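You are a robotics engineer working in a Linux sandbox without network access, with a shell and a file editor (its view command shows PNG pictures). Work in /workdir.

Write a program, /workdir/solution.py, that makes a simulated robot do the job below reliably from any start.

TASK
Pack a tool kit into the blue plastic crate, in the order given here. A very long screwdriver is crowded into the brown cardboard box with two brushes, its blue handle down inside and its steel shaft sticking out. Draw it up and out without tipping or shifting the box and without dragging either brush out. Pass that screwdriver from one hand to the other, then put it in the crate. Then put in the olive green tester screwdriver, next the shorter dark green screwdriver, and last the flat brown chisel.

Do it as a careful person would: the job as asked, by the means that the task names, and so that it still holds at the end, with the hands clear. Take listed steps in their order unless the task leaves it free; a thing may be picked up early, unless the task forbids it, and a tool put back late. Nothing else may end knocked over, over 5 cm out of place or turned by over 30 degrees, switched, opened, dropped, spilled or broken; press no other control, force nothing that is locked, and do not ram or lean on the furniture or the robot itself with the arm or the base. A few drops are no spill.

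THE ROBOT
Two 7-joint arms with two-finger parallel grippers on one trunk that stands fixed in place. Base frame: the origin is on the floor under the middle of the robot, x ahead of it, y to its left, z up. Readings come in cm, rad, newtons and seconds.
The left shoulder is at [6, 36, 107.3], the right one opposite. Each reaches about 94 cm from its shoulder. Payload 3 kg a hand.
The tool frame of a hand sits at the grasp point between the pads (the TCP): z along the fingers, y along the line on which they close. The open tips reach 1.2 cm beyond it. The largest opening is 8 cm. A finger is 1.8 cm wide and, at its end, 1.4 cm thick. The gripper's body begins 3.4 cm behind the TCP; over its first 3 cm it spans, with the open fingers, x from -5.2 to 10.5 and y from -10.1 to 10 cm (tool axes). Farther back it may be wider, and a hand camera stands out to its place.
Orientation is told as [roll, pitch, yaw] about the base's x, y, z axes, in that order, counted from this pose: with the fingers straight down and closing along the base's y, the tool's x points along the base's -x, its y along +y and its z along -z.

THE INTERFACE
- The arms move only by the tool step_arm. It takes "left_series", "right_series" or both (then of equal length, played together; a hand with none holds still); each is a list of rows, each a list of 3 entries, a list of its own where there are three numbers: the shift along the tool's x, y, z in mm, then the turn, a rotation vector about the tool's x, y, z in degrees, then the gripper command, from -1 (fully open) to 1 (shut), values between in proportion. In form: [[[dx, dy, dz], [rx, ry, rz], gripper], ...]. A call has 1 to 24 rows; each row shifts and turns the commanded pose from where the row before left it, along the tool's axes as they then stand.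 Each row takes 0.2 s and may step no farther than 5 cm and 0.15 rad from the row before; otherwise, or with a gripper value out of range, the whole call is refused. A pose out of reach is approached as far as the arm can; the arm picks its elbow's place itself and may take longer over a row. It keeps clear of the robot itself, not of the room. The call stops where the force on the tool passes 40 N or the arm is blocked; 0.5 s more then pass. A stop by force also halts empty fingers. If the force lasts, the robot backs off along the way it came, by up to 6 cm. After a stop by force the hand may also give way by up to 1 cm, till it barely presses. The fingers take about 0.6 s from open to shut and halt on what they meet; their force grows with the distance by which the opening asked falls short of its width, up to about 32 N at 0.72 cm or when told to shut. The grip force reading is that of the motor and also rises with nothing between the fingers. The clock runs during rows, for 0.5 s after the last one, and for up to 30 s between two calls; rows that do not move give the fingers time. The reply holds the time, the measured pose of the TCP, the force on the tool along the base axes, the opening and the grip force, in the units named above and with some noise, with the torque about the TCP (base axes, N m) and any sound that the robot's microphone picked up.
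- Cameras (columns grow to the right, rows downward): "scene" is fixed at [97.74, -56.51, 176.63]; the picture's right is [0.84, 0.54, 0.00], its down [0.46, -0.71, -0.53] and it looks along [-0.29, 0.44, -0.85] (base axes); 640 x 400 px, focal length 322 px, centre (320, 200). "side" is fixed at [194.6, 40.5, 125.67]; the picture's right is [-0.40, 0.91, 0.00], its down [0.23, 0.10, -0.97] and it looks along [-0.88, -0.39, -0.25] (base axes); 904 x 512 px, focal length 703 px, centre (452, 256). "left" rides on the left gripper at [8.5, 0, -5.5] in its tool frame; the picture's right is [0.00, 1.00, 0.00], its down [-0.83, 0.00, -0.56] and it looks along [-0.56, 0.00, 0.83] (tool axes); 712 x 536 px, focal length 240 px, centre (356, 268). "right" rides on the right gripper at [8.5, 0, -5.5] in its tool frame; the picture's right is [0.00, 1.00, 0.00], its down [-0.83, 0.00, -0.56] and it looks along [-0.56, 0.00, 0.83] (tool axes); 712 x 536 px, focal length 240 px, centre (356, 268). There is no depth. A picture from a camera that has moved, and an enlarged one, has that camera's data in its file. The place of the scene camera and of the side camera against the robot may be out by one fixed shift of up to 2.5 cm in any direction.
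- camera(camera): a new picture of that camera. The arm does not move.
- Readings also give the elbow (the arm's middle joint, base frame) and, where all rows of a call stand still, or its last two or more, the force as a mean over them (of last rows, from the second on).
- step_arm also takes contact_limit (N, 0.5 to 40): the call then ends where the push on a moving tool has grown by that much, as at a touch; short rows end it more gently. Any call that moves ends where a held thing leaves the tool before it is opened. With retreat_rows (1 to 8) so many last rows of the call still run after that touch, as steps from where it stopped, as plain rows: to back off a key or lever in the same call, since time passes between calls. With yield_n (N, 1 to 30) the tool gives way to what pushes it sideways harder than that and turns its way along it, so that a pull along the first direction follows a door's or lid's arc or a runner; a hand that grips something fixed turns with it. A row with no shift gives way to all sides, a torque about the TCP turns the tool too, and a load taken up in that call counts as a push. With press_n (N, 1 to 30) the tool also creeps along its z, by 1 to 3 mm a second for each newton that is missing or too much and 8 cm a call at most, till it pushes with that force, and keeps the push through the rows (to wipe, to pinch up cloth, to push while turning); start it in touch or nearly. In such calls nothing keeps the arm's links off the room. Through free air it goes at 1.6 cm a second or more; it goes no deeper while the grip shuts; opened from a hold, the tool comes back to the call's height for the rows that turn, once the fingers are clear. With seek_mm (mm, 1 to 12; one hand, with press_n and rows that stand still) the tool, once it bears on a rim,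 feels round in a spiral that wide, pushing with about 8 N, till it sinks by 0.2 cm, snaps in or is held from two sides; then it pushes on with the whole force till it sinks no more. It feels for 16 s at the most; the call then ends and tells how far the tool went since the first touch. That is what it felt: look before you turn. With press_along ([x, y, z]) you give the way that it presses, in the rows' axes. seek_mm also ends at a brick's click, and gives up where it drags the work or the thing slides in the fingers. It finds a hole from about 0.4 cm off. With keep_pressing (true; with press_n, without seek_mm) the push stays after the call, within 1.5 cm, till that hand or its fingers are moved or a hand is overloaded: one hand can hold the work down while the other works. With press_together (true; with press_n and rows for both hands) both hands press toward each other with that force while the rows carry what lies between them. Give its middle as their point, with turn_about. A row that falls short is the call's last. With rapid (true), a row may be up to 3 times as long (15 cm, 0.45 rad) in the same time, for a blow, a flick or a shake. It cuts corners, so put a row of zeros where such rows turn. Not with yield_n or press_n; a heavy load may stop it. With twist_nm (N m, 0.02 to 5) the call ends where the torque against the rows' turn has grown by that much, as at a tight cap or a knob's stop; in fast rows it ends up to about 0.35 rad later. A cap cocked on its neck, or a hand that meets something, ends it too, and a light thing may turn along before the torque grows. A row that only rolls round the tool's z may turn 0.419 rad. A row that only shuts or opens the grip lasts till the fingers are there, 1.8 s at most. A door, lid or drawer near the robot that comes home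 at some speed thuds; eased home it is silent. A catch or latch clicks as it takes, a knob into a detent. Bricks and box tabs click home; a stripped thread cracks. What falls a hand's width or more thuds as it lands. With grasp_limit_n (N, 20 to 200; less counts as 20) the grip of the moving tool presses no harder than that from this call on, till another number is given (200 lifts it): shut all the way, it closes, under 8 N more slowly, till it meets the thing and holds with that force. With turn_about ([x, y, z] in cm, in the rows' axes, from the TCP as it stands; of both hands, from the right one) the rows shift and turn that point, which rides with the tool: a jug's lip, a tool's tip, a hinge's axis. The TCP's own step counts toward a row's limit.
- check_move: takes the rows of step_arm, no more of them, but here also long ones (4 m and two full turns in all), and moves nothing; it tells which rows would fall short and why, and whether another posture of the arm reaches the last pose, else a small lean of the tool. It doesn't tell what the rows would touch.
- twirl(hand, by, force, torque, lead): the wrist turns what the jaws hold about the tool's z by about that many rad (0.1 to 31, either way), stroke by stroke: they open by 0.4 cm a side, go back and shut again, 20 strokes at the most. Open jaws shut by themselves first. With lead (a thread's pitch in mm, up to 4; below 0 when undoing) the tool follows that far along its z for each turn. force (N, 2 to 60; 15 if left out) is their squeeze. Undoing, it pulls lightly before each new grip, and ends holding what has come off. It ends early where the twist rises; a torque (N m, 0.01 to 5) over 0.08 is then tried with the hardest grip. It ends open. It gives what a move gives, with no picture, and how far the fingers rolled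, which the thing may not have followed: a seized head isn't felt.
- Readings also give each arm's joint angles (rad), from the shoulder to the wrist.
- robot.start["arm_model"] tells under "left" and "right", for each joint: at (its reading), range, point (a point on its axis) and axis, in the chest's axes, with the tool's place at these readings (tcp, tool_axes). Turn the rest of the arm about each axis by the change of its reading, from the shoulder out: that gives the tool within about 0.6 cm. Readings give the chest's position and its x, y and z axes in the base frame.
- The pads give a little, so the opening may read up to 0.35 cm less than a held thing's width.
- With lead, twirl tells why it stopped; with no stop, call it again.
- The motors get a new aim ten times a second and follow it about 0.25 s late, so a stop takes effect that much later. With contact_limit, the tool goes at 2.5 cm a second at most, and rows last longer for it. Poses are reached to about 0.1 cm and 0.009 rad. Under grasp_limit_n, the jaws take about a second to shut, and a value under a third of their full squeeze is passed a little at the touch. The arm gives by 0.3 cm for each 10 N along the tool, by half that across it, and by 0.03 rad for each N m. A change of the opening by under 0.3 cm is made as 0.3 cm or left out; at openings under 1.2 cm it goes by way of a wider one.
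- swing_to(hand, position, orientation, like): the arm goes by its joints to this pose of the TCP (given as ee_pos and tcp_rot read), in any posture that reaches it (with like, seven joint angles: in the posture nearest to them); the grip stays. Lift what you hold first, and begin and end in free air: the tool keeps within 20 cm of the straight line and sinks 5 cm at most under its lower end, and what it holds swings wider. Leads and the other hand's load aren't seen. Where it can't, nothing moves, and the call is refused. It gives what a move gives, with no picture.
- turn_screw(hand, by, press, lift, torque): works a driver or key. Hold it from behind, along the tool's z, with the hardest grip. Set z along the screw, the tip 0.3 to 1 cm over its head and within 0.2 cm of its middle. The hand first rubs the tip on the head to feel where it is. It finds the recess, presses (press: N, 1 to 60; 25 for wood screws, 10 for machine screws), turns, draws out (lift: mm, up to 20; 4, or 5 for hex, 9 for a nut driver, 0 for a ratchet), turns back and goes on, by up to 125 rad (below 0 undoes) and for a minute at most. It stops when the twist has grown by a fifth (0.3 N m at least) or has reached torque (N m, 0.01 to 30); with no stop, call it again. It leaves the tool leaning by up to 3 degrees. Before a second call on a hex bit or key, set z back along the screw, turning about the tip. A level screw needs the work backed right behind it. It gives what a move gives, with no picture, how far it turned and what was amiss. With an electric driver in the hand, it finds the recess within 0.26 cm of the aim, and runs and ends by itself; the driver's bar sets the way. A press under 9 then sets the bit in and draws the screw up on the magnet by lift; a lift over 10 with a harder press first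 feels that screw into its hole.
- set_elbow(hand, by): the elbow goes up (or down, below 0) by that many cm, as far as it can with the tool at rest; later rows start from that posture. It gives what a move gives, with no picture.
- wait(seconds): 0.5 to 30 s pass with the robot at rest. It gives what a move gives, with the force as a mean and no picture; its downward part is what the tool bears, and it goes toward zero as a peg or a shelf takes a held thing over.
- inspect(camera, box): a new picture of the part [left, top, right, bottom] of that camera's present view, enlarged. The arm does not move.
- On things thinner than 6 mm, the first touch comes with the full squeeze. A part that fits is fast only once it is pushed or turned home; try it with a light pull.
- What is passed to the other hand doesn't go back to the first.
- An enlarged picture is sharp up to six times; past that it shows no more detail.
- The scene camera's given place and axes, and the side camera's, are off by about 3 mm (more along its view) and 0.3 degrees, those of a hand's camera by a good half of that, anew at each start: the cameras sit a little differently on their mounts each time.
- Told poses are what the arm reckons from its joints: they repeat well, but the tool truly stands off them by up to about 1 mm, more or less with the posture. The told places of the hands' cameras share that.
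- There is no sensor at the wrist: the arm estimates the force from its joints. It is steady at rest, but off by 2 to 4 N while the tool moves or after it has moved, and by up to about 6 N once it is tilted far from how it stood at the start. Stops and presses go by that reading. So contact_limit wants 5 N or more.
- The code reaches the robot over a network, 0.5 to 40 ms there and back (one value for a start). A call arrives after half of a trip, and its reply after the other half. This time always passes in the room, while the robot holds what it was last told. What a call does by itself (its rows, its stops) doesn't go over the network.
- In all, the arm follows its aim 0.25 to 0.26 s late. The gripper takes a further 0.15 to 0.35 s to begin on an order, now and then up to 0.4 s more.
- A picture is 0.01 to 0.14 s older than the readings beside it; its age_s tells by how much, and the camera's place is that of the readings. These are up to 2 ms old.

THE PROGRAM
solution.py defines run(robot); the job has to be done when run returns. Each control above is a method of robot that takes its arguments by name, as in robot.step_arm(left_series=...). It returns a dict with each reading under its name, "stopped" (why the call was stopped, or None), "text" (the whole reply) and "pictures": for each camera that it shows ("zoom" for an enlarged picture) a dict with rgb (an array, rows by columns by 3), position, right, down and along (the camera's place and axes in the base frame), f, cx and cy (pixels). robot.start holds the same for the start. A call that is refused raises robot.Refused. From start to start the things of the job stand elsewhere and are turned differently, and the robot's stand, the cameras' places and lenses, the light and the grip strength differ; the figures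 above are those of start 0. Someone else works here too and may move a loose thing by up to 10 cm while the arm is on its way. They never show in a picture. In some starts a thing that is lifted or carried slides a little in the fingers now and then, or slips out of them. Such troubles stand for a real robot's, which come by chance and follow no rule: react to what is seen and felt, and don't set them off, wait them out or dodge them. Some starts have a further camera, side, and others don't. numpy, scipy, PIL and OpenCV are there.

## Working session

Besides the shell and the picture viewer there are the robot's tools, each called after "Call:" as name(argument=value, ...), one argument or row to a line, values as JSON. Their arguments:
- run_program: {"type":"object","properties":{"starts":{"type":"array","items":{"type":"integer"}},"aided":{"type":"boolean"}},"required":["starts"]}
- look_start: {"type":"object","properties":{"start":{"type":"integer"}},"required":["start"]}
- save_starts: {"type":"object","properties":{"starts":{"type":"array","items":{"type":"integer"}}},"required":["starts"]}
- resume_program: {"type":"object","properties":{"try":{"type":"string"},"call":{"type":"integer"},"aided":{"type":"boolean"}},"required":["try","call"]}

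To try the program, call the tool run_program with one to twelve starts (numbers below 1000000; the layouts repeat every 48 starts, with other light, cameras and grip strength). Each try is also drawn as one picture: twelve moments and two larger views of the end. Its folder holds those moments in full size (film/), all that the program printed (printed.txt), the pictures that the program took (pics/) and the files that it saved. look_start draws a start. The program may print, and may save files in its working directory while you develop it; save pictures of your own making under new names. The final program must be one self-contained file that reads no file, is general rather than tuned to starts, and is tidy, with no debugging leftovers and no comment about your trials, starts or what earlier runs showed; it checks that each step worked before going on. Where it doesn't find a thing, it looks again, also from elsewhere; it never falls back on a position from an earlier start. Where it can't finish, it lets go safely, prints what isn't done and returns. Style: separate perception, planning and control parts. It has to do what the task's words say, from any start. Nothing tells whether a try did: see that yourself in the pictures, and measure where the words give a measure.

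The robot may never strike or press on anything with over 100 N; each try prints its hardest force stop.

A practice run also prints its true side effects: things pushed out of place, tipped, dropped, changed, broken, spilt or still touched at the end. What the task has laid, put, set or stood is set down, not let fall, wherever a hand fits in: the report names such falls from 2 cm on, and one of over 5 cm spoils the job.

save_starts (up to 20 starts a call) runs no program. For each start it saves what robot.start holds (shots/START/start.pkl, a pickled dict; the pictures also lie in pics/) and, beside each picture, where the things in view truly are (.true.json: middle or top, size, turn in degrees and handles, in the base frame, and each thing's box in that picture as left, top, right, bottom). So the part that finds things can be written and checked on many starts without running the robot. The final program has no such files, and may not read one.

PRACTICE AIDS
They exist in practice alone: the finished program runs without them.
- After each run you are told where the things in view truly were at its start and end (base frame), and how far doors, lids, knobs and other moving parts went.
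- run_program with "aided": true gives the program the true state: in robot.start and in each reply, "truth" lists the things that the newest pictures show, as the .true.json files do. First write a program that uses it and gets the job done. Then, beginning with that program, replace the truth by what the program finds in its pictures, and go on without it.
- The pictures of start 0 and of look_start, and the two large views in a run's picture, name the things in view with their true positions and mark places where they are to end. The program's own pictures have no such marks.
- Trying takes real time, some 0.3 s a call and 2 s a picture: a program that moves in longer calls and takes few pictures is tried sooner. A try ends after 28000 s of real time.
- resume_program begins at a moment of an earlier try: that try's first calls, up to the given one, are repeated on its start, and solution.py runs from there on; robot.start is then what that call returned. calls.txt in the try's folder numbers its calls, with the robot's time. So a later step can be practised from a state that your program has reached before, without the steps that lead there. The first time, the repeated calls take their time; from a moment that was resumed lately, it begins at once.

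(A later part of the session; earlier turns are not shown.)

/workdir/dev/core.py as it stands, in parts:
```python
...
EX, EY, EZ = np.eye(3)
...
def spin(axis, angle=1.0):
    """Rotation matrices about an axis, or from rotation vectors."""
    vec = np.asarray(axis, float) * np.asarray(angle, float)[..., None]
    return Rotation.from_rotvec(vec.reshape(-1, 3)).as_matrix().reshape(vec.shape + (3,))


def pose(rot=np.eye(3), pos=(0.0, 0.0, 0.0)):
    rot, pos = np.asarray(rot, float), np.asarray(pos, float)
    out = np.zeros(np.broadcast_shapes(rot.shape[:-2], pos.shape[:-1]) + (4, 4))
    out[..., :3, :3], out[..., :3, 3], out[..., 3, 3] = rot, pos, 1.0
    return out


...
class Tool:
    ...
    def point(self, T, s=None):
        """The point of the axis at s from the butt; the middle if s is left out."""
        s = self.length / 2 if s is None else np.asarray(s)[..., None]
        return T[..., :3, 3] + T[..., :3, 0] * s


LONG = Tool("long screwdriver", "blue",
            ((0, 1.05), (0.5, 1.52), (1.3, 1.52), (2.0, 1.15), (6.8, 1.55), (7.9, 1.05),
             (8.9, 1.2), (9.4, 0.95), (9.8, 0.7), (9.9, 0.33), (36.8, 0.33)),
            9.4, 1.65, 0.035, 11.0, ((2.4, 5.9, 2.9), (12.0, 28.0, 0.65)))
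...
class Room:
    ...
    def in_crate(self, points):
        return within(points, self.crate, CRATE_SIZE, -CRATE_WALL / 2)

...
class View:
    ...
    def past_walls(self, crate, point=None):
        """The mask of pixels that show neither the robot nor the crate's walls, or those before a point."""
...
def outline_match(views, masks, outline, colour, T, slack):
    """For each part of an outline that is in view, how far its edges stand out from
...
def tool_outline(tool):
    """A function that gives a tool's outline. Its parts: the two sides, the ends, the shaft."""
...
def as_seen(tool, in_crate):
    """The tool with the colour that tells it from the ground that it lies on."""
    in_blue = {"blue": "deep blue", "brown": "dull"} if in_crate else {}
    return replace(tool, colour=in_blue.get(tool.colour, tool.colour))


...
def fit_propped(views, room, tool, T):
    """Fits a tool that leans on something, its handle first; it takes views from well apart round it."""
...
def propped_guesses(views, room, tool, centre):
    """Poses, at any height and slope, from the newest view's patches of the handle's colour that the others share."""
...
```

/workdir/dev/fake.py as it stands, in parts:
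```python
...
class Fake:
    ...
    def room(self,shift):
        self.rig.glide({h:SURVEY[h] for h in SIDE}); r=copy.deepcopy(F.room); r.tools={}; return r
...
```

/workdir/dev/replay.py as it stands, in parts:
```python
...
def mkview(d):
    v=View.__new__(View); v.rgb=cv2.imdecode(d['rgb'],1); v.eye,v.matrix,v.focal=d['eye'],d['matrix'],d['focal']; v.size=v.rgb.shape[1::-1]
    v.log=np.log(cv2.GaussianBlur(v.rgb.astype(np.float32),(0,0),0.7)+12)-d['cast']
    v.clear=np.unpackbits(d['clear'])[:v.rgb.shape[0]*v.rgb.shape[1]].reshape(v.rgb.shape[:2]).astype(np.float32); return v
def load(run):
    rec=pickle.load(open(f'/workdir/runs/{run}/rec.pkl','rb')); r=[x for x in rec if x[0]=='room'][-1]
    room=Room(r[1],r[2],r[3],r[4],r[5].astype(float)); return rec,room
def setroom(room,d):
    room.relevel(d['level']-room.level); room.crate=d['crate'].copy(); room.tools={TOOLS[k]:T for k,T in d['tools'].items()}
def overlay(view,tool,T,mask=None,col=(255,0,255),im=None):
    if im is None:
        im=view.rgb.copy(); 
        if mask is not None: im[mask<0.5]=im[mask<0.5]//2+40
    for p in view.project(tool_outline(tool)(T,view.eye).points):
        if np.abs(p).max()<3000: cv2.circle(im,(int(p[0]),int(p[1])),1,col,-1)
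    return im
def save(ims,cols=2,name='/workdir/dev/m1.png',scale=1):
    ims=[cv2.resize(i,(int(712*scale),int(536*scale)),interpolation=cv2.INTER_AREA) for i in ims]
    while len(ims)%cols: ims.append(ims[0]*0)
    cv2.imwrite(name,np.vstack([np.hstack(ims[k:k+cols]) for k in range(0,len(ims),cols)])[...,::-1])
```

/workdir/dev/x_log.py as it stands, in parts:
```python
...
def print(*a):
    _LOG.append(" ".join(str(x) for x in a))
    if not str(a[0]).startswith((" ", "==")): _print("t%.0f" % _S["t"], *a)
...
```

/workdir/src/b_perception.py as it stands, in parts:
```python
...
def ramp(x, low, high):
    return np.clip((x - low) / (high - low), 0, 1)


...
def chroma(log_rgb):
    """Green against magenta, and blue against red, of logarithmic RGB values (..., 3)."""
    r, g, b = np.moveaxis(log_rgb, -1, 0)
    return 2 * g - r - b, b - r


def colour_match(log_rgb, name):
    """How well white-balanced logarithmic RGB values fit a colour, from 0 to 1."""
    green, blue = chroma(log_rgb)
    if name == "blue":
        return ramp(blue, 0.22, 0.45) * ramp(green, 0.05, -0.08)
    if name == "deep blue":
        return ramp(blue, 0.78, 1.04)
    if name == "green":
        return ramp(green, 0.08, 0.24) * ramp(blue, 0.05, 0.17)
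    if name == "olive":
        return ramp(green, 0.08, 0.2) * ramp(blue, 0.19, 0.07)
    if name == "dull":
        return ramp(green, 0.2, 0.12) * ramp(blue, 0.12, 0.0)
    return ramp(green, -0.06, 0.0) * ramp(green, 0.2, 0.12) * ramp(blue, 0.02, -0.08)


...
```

```bash
cd /workdir; for s in 5009 5014; do echo "=== $s"; grep -v "^    #" runs/054_start$s/log.txt | tac | awk '!f{print} /FORCED/{f=1}' | tac | grep -v "route\|plan look" | cut -c1-230 | head -30; done
```

```text
=== 5009
FORCED [ 85.  28. 100.] -87 inside 0.76 handle in False tip in False
Setback: the long screwdriver slipped out of the left hand.
== recover
== fetch long screwdriver
  sight long screwdriver  true ([88.2, 27.7, 93.0], -93.0, 67) 0.1s
  sight long screwdriver  true ([88.2, 27.7, 93.0], -93.0, 67) 0.1s
  propped long screwdriver 2  true ([88.2, 27.7, 93.0], -93.0, 67) 1.1s
  sight long screwdriver  true ([88.2, 27.7, 93.0], -93.0, 67) 0.0s
  propped long screwdriver 3  true ([88.2, 27.7, 93.0], -93.0, 67) 3.3s
  sight long screwdriver  true ([88.2, 27.7, 93.0], -93.0, 67) 0.0s
  propped long screwdriver 4  true ([88.2, 27.7, 93.0], -93.0, 67) 2.2s
  sight long screwdriver  true ([88.2, 27.7, 93.0], -93.0, 67) 0.0s
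  propped long screwdriver 4  true ([88.2, 27.7, 93.0], -93.0, 67) 0.0s
  sight long screwdriver  true ([88.2, 27.7, 93.0], -93.0, 67) 0.1s
  propped long screwdriver 4  true ([88.2, 27.7, 93.0], -93.0, 67) 0.0s
  sight long screwdriver  true ([88.2, 27.7, 93.0], -93.0, 67) 0.1s
  propped long screwdriver 4  true ([88.2, 27.7, 93.0], -93.0, 67) 0.0s
  sight long screwdriver  true ([88.2, 27.7, 93.0], -93.0, 67) 0.0s
  propped long screwdriver 4  true ([88.2, 27.7, 93.0], -93.0, 67) 0.0s
  sight long screwdriver  true ([88.2, 27.7, 93.0], -93.0, 67) 0.0s
  propped long screwdriver 4  true ([88.2, 27.7, 93.0], -93.0, 67) 0.0s
  sight long screwdriver  true ([88.2, 27.7, 93.0], -93.0, 67) 0.0s
  propped long screwdriver 4  true ([88.2, 27.7, 93.0], -93.0, 67) 0.0s
  sight long screwdriver  true ([88.2, 27.7, 93.0], -93.0, 67) 0.0s
  propped long screwdriver 4  true ([88.2, 27.7, 93.0], -93.0, 67) 0.0s
  sight long screwdriver  true ([88.2, 27.7, 93.0], -93.0, 67) 0.1s
  propped long screwdriver 4  true ([88.2, 27.7, 93.0], -93.0, 67) 0.0s
  sight long screwdriver  true ([88.2, 27.7, 93.0], -93.0, 67) 0.1s
  propped long screwdriver 4  true ([88.2, 27.7, 93.0], -93.0, 67) 0.0s
  sight long screwdriver  true ([88.2, 27.7, 93.0], -93.0, 67) 0.1s
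=== 5014
FORCED [83. 15. 98.] 172 inside 0.70 handle in False tip in False
Setback: the long screwdriver slipped out of the left hand.
== recover
== fetch long screwdriver
  sight long screwdriver  true ([81.8, 14.9, 93.0], 172.0, 157) 0.1s
  sight long screwdriver  true ([81.8, 14.9, 93.0], 172.0, 157) 0.1s
  propped long screwdriver 2  true ([81.8, 14.9, 93.0], 172.0, 157) 2.8s
  sight long screwdriver [118.66  -1.85  75.98] -5 s0.28 e0.38 v0.53 | [91.57 -1.41 75.98] 179 s0.18 e0.35 v0.56 true ([81.8, 14.9, 93.0], 172.0, 157) 0.1s
  propped long screwdriver 3  true ([81.8, 14.9, 93.0], 172.0, 157) 1.1s
  sight long screwdriver  true ([81.8, 14.9, 93.0], 172.0, 157) 0.1s
  propped long screwdriver 4  true ([81.8, 14.9, 93.0], 172.0, 157) 5.7s
  sight long screwdriver  true ([81.8, 14.9, 93.0], 172.0, 157) 0.0s
  propped long screwdriver 4  true ([81.8, 14.9, 93.0], 172.0, 157) 3.4s
  sight long screwdriver  true ([81.8, 14.9, 93.0], 172.0, 157) 0.0s
  propped long screwdriver 4  true ([81.8, 14.9, 93.0], 172.0, 157) 3.1s
  sight long screwdriver  true ([81.8, 14.9, 93.0], 172.0, 157) 0.1s
  propped long screwdriver 4  true ([81.8, 14.9, 93.0], 172.0, 157) 4.3s
  sight long screwdriver  true ([81.8, 14.9, 93.0], 172.0, 157) 0.0s
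  propped long screwdriver 4  true ([81.8, 14.9, 93.0], 172.0, 157) 0.0s
  sight long screwdriver  true ([81.8, 14.9, 93.0], 172.0, 157) 0.1s
  propped long screwdriver 4  true ([81.8, 14.9, 93.0], 172.0, 157) 0.0s
  sight long screwdriver  true ([81.8, 14.9, 93.0], 172.0, 157) 0.0s
  propped long screwdriver 4  true ([81.8, 14.9, 93.0], 172.0, 157) 0.0s
  sight long screwdriver  true ([81.8, 14.9, 93.0], 172.0, 157) 0.1s
  propped long screwdriver 4  true ([81.8, 14.9, 93.0], 172.0, 157) 0.0s
  sight long screwdriver  true ([81.8, 14.9, 93.0], 172.0, 157) 0.1s
  propped long screwdriver 4  true ([81.8, 14.9, 93.0], 172.0, 157) 0.0s
  sight long screwdriver  true ([81.8, 14.9, 93.0], 172.0, 157) 0.0s
  propped long screwdriver 4  true ([81.8, 14.9, 93.0], 172.0, 157) 0.0s
  sight long screwdriver  true ([81.8, 14.9, 93.0], 172.0, 157) 0.1s
```

```bash
cd /workdir; cat dev/t_prop.py; cat dev/replay.py; grep -n "def imbalance" -A 6 src/a_models.py; grep -n "^LONG" -A 4 src/a_models.py; sed -n 100,125p src/b_perception.py; sed -n 372,388p src/b_perception.py
```

```text
from picreplay import *
import time,pickle
run='053_start1064'; d=f'/workdir/runs/{run}/pics/'
if not os.path.exists('/tmp/r1064.pkl'):
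    casts,_,_,room=survey(run); pickle.dump((casts,room),open('/tmp/r1064.pkl','wb'))
casts,room=pickle.load(open('/tmp/r1064.pkl','rb'))
vs=[hview(d+n+'_zoom.png',casts['left']) for n in ('066','069','074','078','083','086')]
print([v.eye.round() for v in vs])
for n in range(2,7):
    t=time.time(); out=sight_propped(vs[max(0,n-4):n],room,LONG,np.array([72,20,75.]))
    print(n,'%.1fs'%(time.time()-t),[(LONG.point(s.pose).round(1).tolist(),round(np.degrees(heading(s.pose))),round(float(s.score),2),round(float(s.edges),2)) for s in out[:5]])
"""helpers to replay rec.pkl perception records"""
import sys,pickle,glob
sys.path.insert(0,'/workdir/dev')
import core
from core import *
np.set_printoptions(precision=2,suppress=True,linewidth=200)
TOOLS={t.name:t for t in KIT}
def mkview(d):
    v=View.__new__(View); v.rgb=cv2.imdecode(d['rgb'],1); v.eye,v.matrix,v.focal=d['eye'],d['matrix'],d['focal']; v.size=v.rgb.shape[1::-1]
    v.log=np.log(cv2.GaussianBlur(v.rgb.astype(np.float32),(0,0),0.7)+12)-d['cast']
    v.clear=np.unpackbits(d['clear'])[:v.rgb.shape[0]*v.rgb.shape[1]].reshape(v.rgb.shape[:2]).astype(np.float32); return v
def load(run):
    rec=pickle.load(open(f'/workdir/runs/{run}/rec.pkl','rb')); r=[x for x in rec if x[0]=='room'][-1]
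    room=Room(r[1],r[2],r[3],r[4],r[5].astype(float)); return rec,room
def setroom(room,d):
    room.relevel(d['level']-room.level); room.crate=d['crate'].copy(); room.tools={TOOLS[k]:T for k,T in d['tools'].items()}
def overlay(view,tool,T,mask=None,col=(255,0,255),im=None):
    if im is None:
        im=view.rgb.copy(); 
        if mask is not None: im[mask<0.5]=im[mask<0.5]//2+40
    for p in view.project(tool_outline(tool)(T,view.eye).points):
        if np.abs(p).max()<3000: cv2.circle(im,(int(p[0]),int(p[1])),1,col,-1)
    return im
def save(ims,cols=2,name='/workdir/dev/m1.png',scale=1):
    ims=[cv2.resize(i,(int(712*scale),int(536*scale)),interpolation=cv2.INTER_AREA) for i in ims]
    while len(ims)%cols: ims.append(ims[0]*0)
    cv2.imwrite(name,np.vstack([np.hstack(ims[k:k+cols]) for k in range(0,len(ims),cols)])[...,::-1])
277:    def imbalance(self, s):
278-        """A cost for holding the tool at s; far from its centre of mass it sags between the fingers."""
279-        lever = np.abs(s - self.balance)
280-        return 4 * (lever / self.length) ** 2 + (lever / 9) ** 4
281-
282-    def pushed(self, T, point, push):
283-        """The pose of the lying tool once a point of it has been pushed; it pivots where it rubs most."""
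313:LONG = Tool("long screwdriver", "blue",
314-            ((0, 1.05), (0.5, 1.52), (1.3, 1.52), (2.0, 1.15), (6.8, 1.55), (7.9, 1.05),
315-             (8.9, 1.2), (9.4, 0.95), (9.8, 0.7), (9.9, 0.33), (36.8, 0.33)),
316-            9.4, 1.65, 0.035, 11.0, ((2.4, 5.9, 2.9), (12.0, 28.0, 0.65)))
317-TESTER = Tool("tester screwdriver", "olive",
            root = corners((-1.2, y + 0.9, -3.6), (1.2, y + 2.8, -2.2))
            for solid in (pad, np.vstack([pad[::2], root])):
                self.blank_solid(self.clear, carry(tcp, solid * (1, side, 1)))

    def past_walls(self, crate, point=None):
        """The mask of pixels that show neither the robot nor the crate's walls, or those before a point."""
        mask, high = self.clear.copy(), CRATE_SIZE * (0.5, 0.5, 1)
        for axis, side in itertools.product((0, 1), (-1, 1)):
            low = -high * (1, 1, 0)
            low[axis] = high[axis] - CRATE_WALL
            if point is None or np.prod(side * local_axes(np.array([self.eye, point]), crate)[axis] - low[axis]) < 0:
                self.blank_solid(mask, carry(crate, corners(low, high) * (side, side, 1)))
        return mask

    def open_to_bench(self, room):
        """The mask of pixels in which neither robot, walls, box nor clutter hide the bench."""
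        mask = self.past_walls(room.crate)
        if room.box is not None:
            high = BOX_SIZE * (0.5, 0.5, 1)
            self.blank_solid(mask, carry(room.box, corners(-high * (1, 1, 0), high)))
        points = bulky_clutter(room)
        points = points[::1 + len(points) // 6000]
        self.blank_balls(mask, np.c_[points, np.full(len(points), 0.5)])
        return mask



def outline_match(views, masks, outline, colour, T, slack):
    """For each part of an outline that is in view, how far its edges stand out from
    their surroundings; and the share of the outline that the first view shows."""
    shifts = np.linspace(-1.2, 1.2, STEPS)
    parts, matches, shown = [], [], []
    for view, mask in zip(views, masks):
        line = outline(T, view.eye)
        edge, seen = edge_profiles(view, mask, line, colour, 1.2)
        match = edge[:, np.abs(shifts) < slack].max(1) - 0.7 * edge[:, shifts > slack + 0.4].mean(1)
        parts.append(line.parts[seen])
        matches.append(match[seen])
        shown.append(seen.mean())
    parts, matches = np.concatenate(parts), np.concatenate(matches)
    return {k: matches[parts == k].mean() for k in np.unique(parts) if np.sum(parts == k) > 2}, shown[0]
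```

View /workdir/runs/054_start5011/film.png

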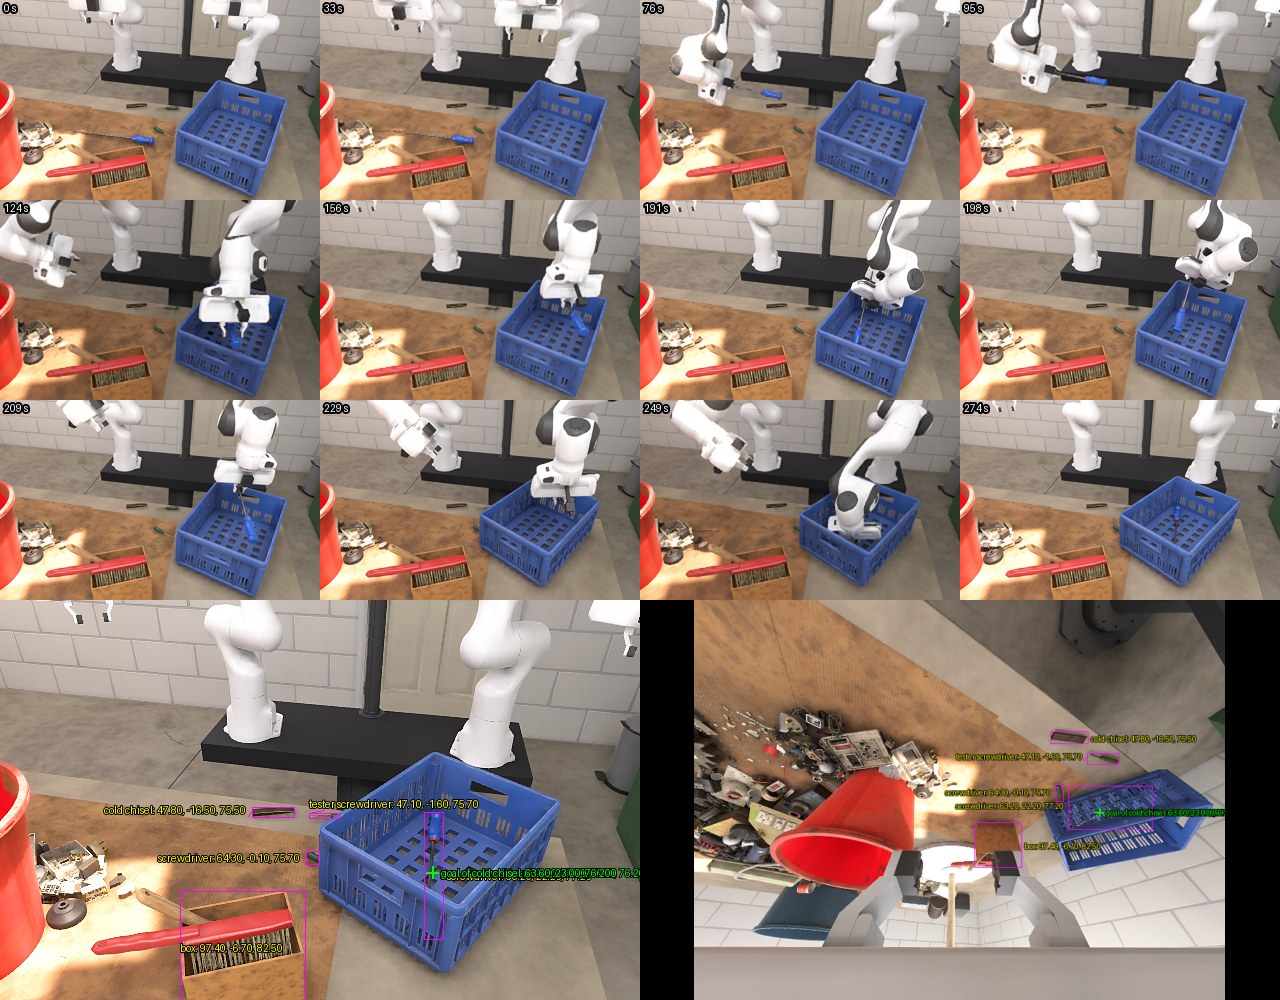

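```bash
cd /workdir; cat > dev/t_prop2.py <<'EOF'
from replay import *
import time
run=sys.argv[1]; rec,room=load(run)
P=[r for r in rec if r[0]=='propped']
print(len(P),[r[-1][0] for r in P][:12])
k=int(sys.argv[2]); r=P[k]; setroom(room,r[2]); vs=[mkview(d) for d in r[1]]
print([v.eye.round() for v in vs], r[-1])
(c,yaw,_)=r[-1]; ims=[]
T=pose(spin(EZ,np.radians(yaw)),c)@pose(pos=-LONG.length/2*EX)
s=fit_propped(vs,room,LONG,T); print('from truth',LONG.point(s.pose),s.pose[:3,0],s.score,s.edges)
handle=LONG.point(s.pose,4.7)
masks=[v.past_walls(room.crate,handle) for v in vs]
print(outline_match(vs,masks,tool_outline(LONG),as_seen(LONG,room.in_crate(handle)).colour,s.pose,0.2))
for G in propped_guesses(vs,room,as_seen(LONG,True),r[4]):
    f=fit_propped(vs,room,LONG,G); print(' guess',LONG.point(G,4.7).round(1),G[:3,0].round(2),'->',LONG.point(f.pose).round(1),'%.2f %.2f'%(f.score,f.edges))
print('true handle',handle)
for v,m in zip(vs,masks): ims.append(overlay(v,LONG,s.pose,m))
save(ims,2)
EOF
dev/py dev/t_prop2.py 054_start5009 2
```

```text
23 [[88.2, 27.7, 93.0], [88.2, 27.7, 93.0], [88.2, 27.7, 93.0], [88.2, 27.7, 93.0], [88.2, 27.7, 93.0], [88.2, 27.7, 93.0], [88.2, 27.7, 93.0], [88.2, 27.7, 93.0], [88.2, 27.7, 93.0], [88.2, 27.7, 93.0], [88.2, 27.7, 93.0], [88.2, 27.7, 93.0]]
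[array([ 84.,  35., 113.]), array([ 82.,  34., 129.]), array([ 82.,  60., 114.]), array([ 96.,  23., 106.])] ([88.2, 27.7, 93.0], -93.0, 67)
from truth [88.04 27.98 93.91] [-0.08 -0.99  0.08] 0.0 0.661352
({np.int64(0): np.float32(0.6236046), np.int64(1): np.float32(0.7647587), np.int64(2): np.float32(0.68664193), np.int64(3): np.float32(0.5704027)}, np.float64(0.66))
 guess [84.4 39.1 90. ] [ 0.02 -0.15  0.99] -> [ 86.5  37.2 103.7] 0.00 0.39
 guess [84.4 39.1 90. ] [ 0.19 -0.35  0.91] -> [ 86.8  33.3 101.8] 0.00 0.34
 guess [84.4 39.1 90. ] [ 0.12 -0.27  0.96] -> [ 87.   35.5 102.6] 0.00 0.41
 guess [83.9 39.8 89.3] [ 0.19 -0.35  0.91] -> [ 84.6  34.9 102.9] 0.00 0.32
 guess [84.4 39.1 90. ] [-0.07  0.21 -0.97] -> [83.8 41.3 75.2] 0.00 0.20
 guess [84.4 39.1 90. ] [-0.23  0.39 -0.89] -> [81.7 43.8 77.4] 0.16 0.25
 guess [84.4 39.1 90. ] [-0.16  0.31 -0.94] -> [83.  43.7 76.8] 0.17 0.23
 guess [84.4 39.1 90. ] [ 0.59 -0.74  0.31] -> [92.3 28.7 94.5] 0.00 0.22
 guess [70.7 23.4 78.1] [0.12 0.98 0.18] -> [73.8 35.  79.5] 0.00 0.13
 guess [70.7 23.4 78.1] [0.19 0.95 0.25] -> [74.1 36.2 80.7] 0.01 0.15
 guess [70.7 23.4 78.1] [0.05 0.99 0.1 ] -> [71.5 36.5 79.6] 0.03 0.11
 guess [70.7 23.4 78.1] [0.32 0.87 0.39] -> [76.6 35.9 82.8] 0.00 0.18
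 guess [70.7 23.4 78.1] [-0.16 -0.96 -0.22] -> [71.5  9.4 75. ] 0.00 0.17
 guess [70.7 23.4 78.1] [-0.09 -0.99 -0.14] -> [71.7  9.4 76.2] 0.00 0.20
 guess [70.7 23.4 78.1] [-0.29 -0.89 -0.36] -> [73.7 10.5 74.4] 0.18 0.23
 guess [70.7 23.4 78.1] [-0.23 -0.93 -0.29] -> [72.6  9.6 73.7] 0.08 0.16
true handle [89.18 41.59 92.86]
```

View /workdir/dev/m1.png

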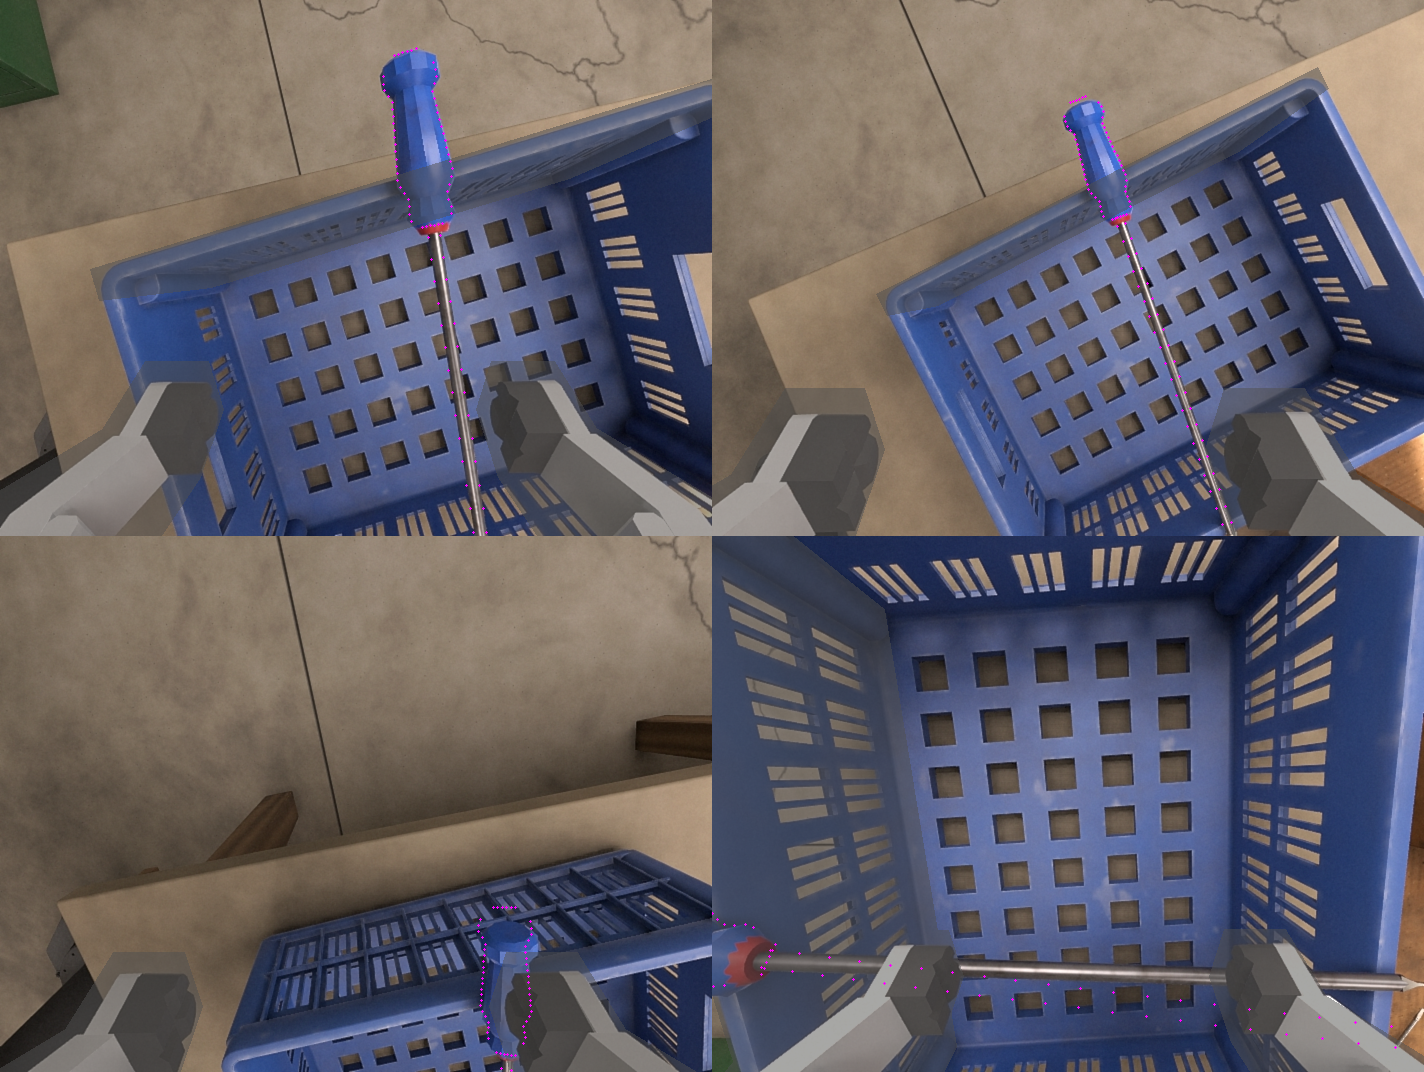

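```bash
cd /workdir; sed -n 18,48p src/b_perception.py; cat > dev/t_prop3.py <<'EOF'
from replay import *
ims=[]
for run,c in (('054_start5009',[88.2, 27.7, 93.0]),('054_start5014',[81.8, 14.9, 93.0]),('054_start5019',[85.4, 29.9, 86.5])):
    rec,room=load(run)
    P=[r for r in rec if r[0]=='propped' and np.abs(np.subtract(r[-1][0],c)).max()<1]
    vs=[mkview(d) for d in P[0][1]]
    for v in vs[:2]:
        t=colour_match(v.log,'deep blue'); im=v.rgb.copy(); 
        ims+= [im,(np.dstack([t,t,colour_match(v.log,'blue')])*255).astype(np.uint8)]
save(ims,4,scale=0.55)
EOF
dev/py dev/t_prop3.py
```

```text
def chroma(log_rgb):
    """Green against magenta, and blue against red, of logarithmic RGB values (..., 3)."""
    r, g, b = np.moveaxis(log_rgb, -1, 0)
    return 2 * g - r - b, b - r


def colour_match(log_rgb, name):
    """How well white-balanced logarithmic RGB values fit a colour, from 0 to 1."""
    green, blue = chroma(log_rgb)
    if name == "blue":
        return ramp(blue, 0.22, 0.45) * ramp(green, 0.05, -0.08)
    if name == "deep blue":
        return ramp(blue, 0.78, 1.04)
    if name == "green":
        return ramp(green, 0.08, 0.24) * ramp(blue, 0.05, 0.17)
    if name == "olive":
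        return ramp(green, 0.08, 0.2) * ramp(blue, 0.19, 0.07)
    if name == "dull":
        return ramp(green, 0.2, 0.12) * ramp(blue, 0.12, 0.0)
    return ramp(green, -0.06, 0.0) * ramp(green, 0.2, 0.12) * ramp(blue, 0.02, -0.08)


def colour_cast(view):
    """A camera's tint, taken from the grey surfaces that fill most of a wide view."""
    tints = np.c_[chroma(view.log[::4, ::4][view.clear[::4, ::4] > 0])]
    grey = np.array([0.05, -0.2])
    for radius in (0.35, 0.25, 0.15, 0.12, 0.12):
        distances = np.linalg.norm(tints - grey, axis=1)
        grey = np.median(tints[distances <= max(radius, np.percentile(distances, 5))], axis=0)
    return np.array([-grey[1], grey[0], grey[1]], np.float32) / 2
```

View /workdir/dev/m1.png

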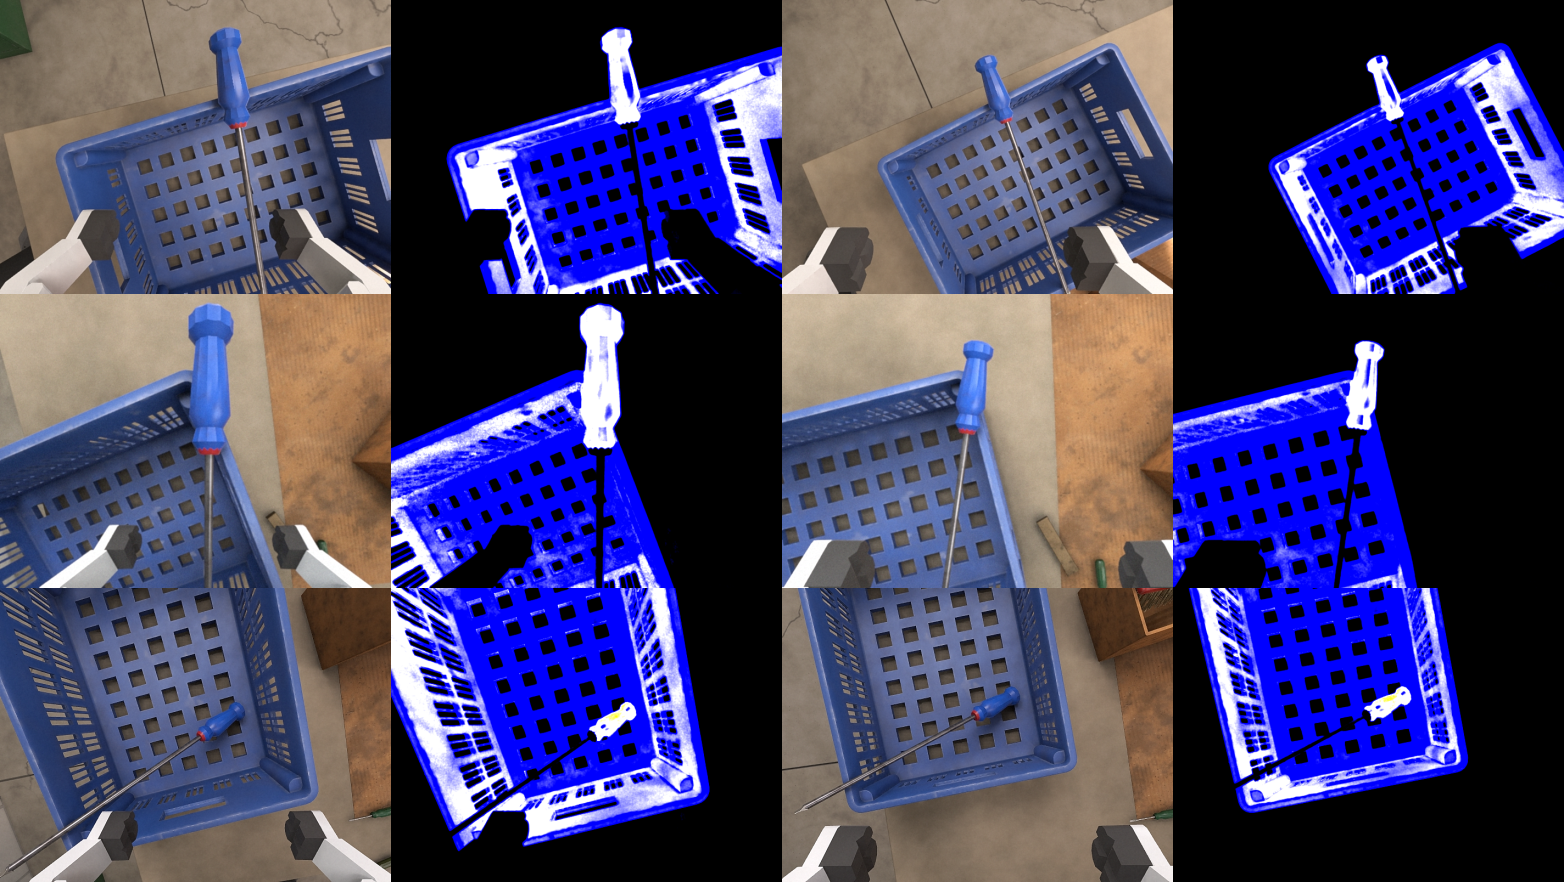

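```bash
cd /workdir; sed -n 1,17p src/b_perception.py; sed -n 60,72p src/b_perception.py; grep -n "def combinations" -A 4 src/a_models.py; grep -n "def pointing" -A 5 src/a_models.py; cat > dev/t_prop3.py <<'EOF'
from replay import *
ims=[]
for run in ('054_start5009','054_start5014','054_start5019','054_start5011'):
    rec,room=load(run)
    P=[r for r in rec if r[0]=='propped']
    vs=[mkview(d) for d in P[-1 if run[-2:] in('19','11') else 2][1]]
    for v in vs[:2]:
        g,b=chroma(v.log); red=v.log[...,0]-v.log[...,1]
        near=cv2.dilate(colour_match(v.log,'deep blue'),np.ones((9,9)))
        x=red*near; k=np.unravel_index(cv2.blur(x,(3,3)).argmax(),x.shape); print(run,v.rgb[k],g[k],b[k],red[k],np.percentile(red,[50,90,99]))
        t=ramp(red,0.4,0.7)*ramp(g,-0.15,-0.4)
        ims+= [v.rgb,(np.dstack([t,t*near,near*0.5])*255).astype(np.uint8)]
save(ims,4,scale=0.5)
EOF
dev/py dev/t_prop3.py
```

```text
# =============================================================================
# Perception
# =============================================================================

def ramp(x, low, high):
    return np.clip((x - low) / (high - low), 0, 1)


def sample(image, pixels):
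    """Bilinear values of an image at pixels (..., 2)."""
    grid = pixels.reshape(pixels.shape[0], -1, 2).astype(np.float32)
    values = cv2.remap(image, grid, None, cv2.INTER_LINEAR, borderMode=cv2.BORDER_CONSTANT)
    return values.reshape(pixels.shape[:-1] + image.shape[2:])


        self.log = np.log(cv2.GaussianBlur(self.rgb.astype(np.float32), (0, 0), 0.7) + 12) - cast
        self.clear = np.ones(self.rgb.shape[:2], np.float32)

    def project(self, points):
        p = (points - self.eye) @ self.matrix.T
        return p[..., :2] / np.maximum(p[..., 2:], 0.05)

    def depth(self, points):
        return (points - self.eye) @ self.matrix[2]

    def homography(self, z):
        """Maps (x, y) on the level z to pixels."""
        return self.matrix @ np.array([[1, 0, -self.eye[0]], [0, 1, -self.eye[1]], [0, 0, z - self.eye[2]]])
122:def combinations(*axes):
123-    """Every combination of the values, as one flat array for each axis."""
124-    return [g.ravel() for g in np.meshgrid(*axes, indexing="ij")]
125-
126-
96:def pointing(pos, axis):
97-    """The pose at a place whose x runs along an axis and whose y is level."""
98-    return pose(spin(EZ, np.arctan2(axis[1], axis[0])) @ spin(EY, -np.arcsin(axis[2])), pos)
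99-
100-
101-def hand_pose(pos, yaw=0.0, pitch=0.0):
054_start5009 [114  29  35] -1.2652216 -0.66722107 0.96622133 [-0.06  0.01  0.04]
054_start5009 [132  39  49] -1.2445421 -0.50468254 0.87461233 [-0.02  0.02  0.14]
054_start5014 [169  49  61] -1.3514457 -0.6422868 0.9968662 [0.02 0.23 0.3 ]
054_start5014 [182  54  81] -1.4346771 -0.4631939 0.9489355 [0.02 0.22 0.28]
054_start5019 [157  36  43] -1.3192439 -0.8315916 1.0754178 [-0.19 -0.01  0.03]
054_start5019 [113  29  37] -1.3514729 -0.67803764 1.0147552 [-0.02  0.03  0.28]
054_start5011 [180  48  58] -1.3022442 -0.694046 0.9981451 [-0.16  0.2   0.32]
054_start5011 [154  41  53] -1.3218746 -0.6477308 0.9848027 [-0.09  0.02  0.32]
```

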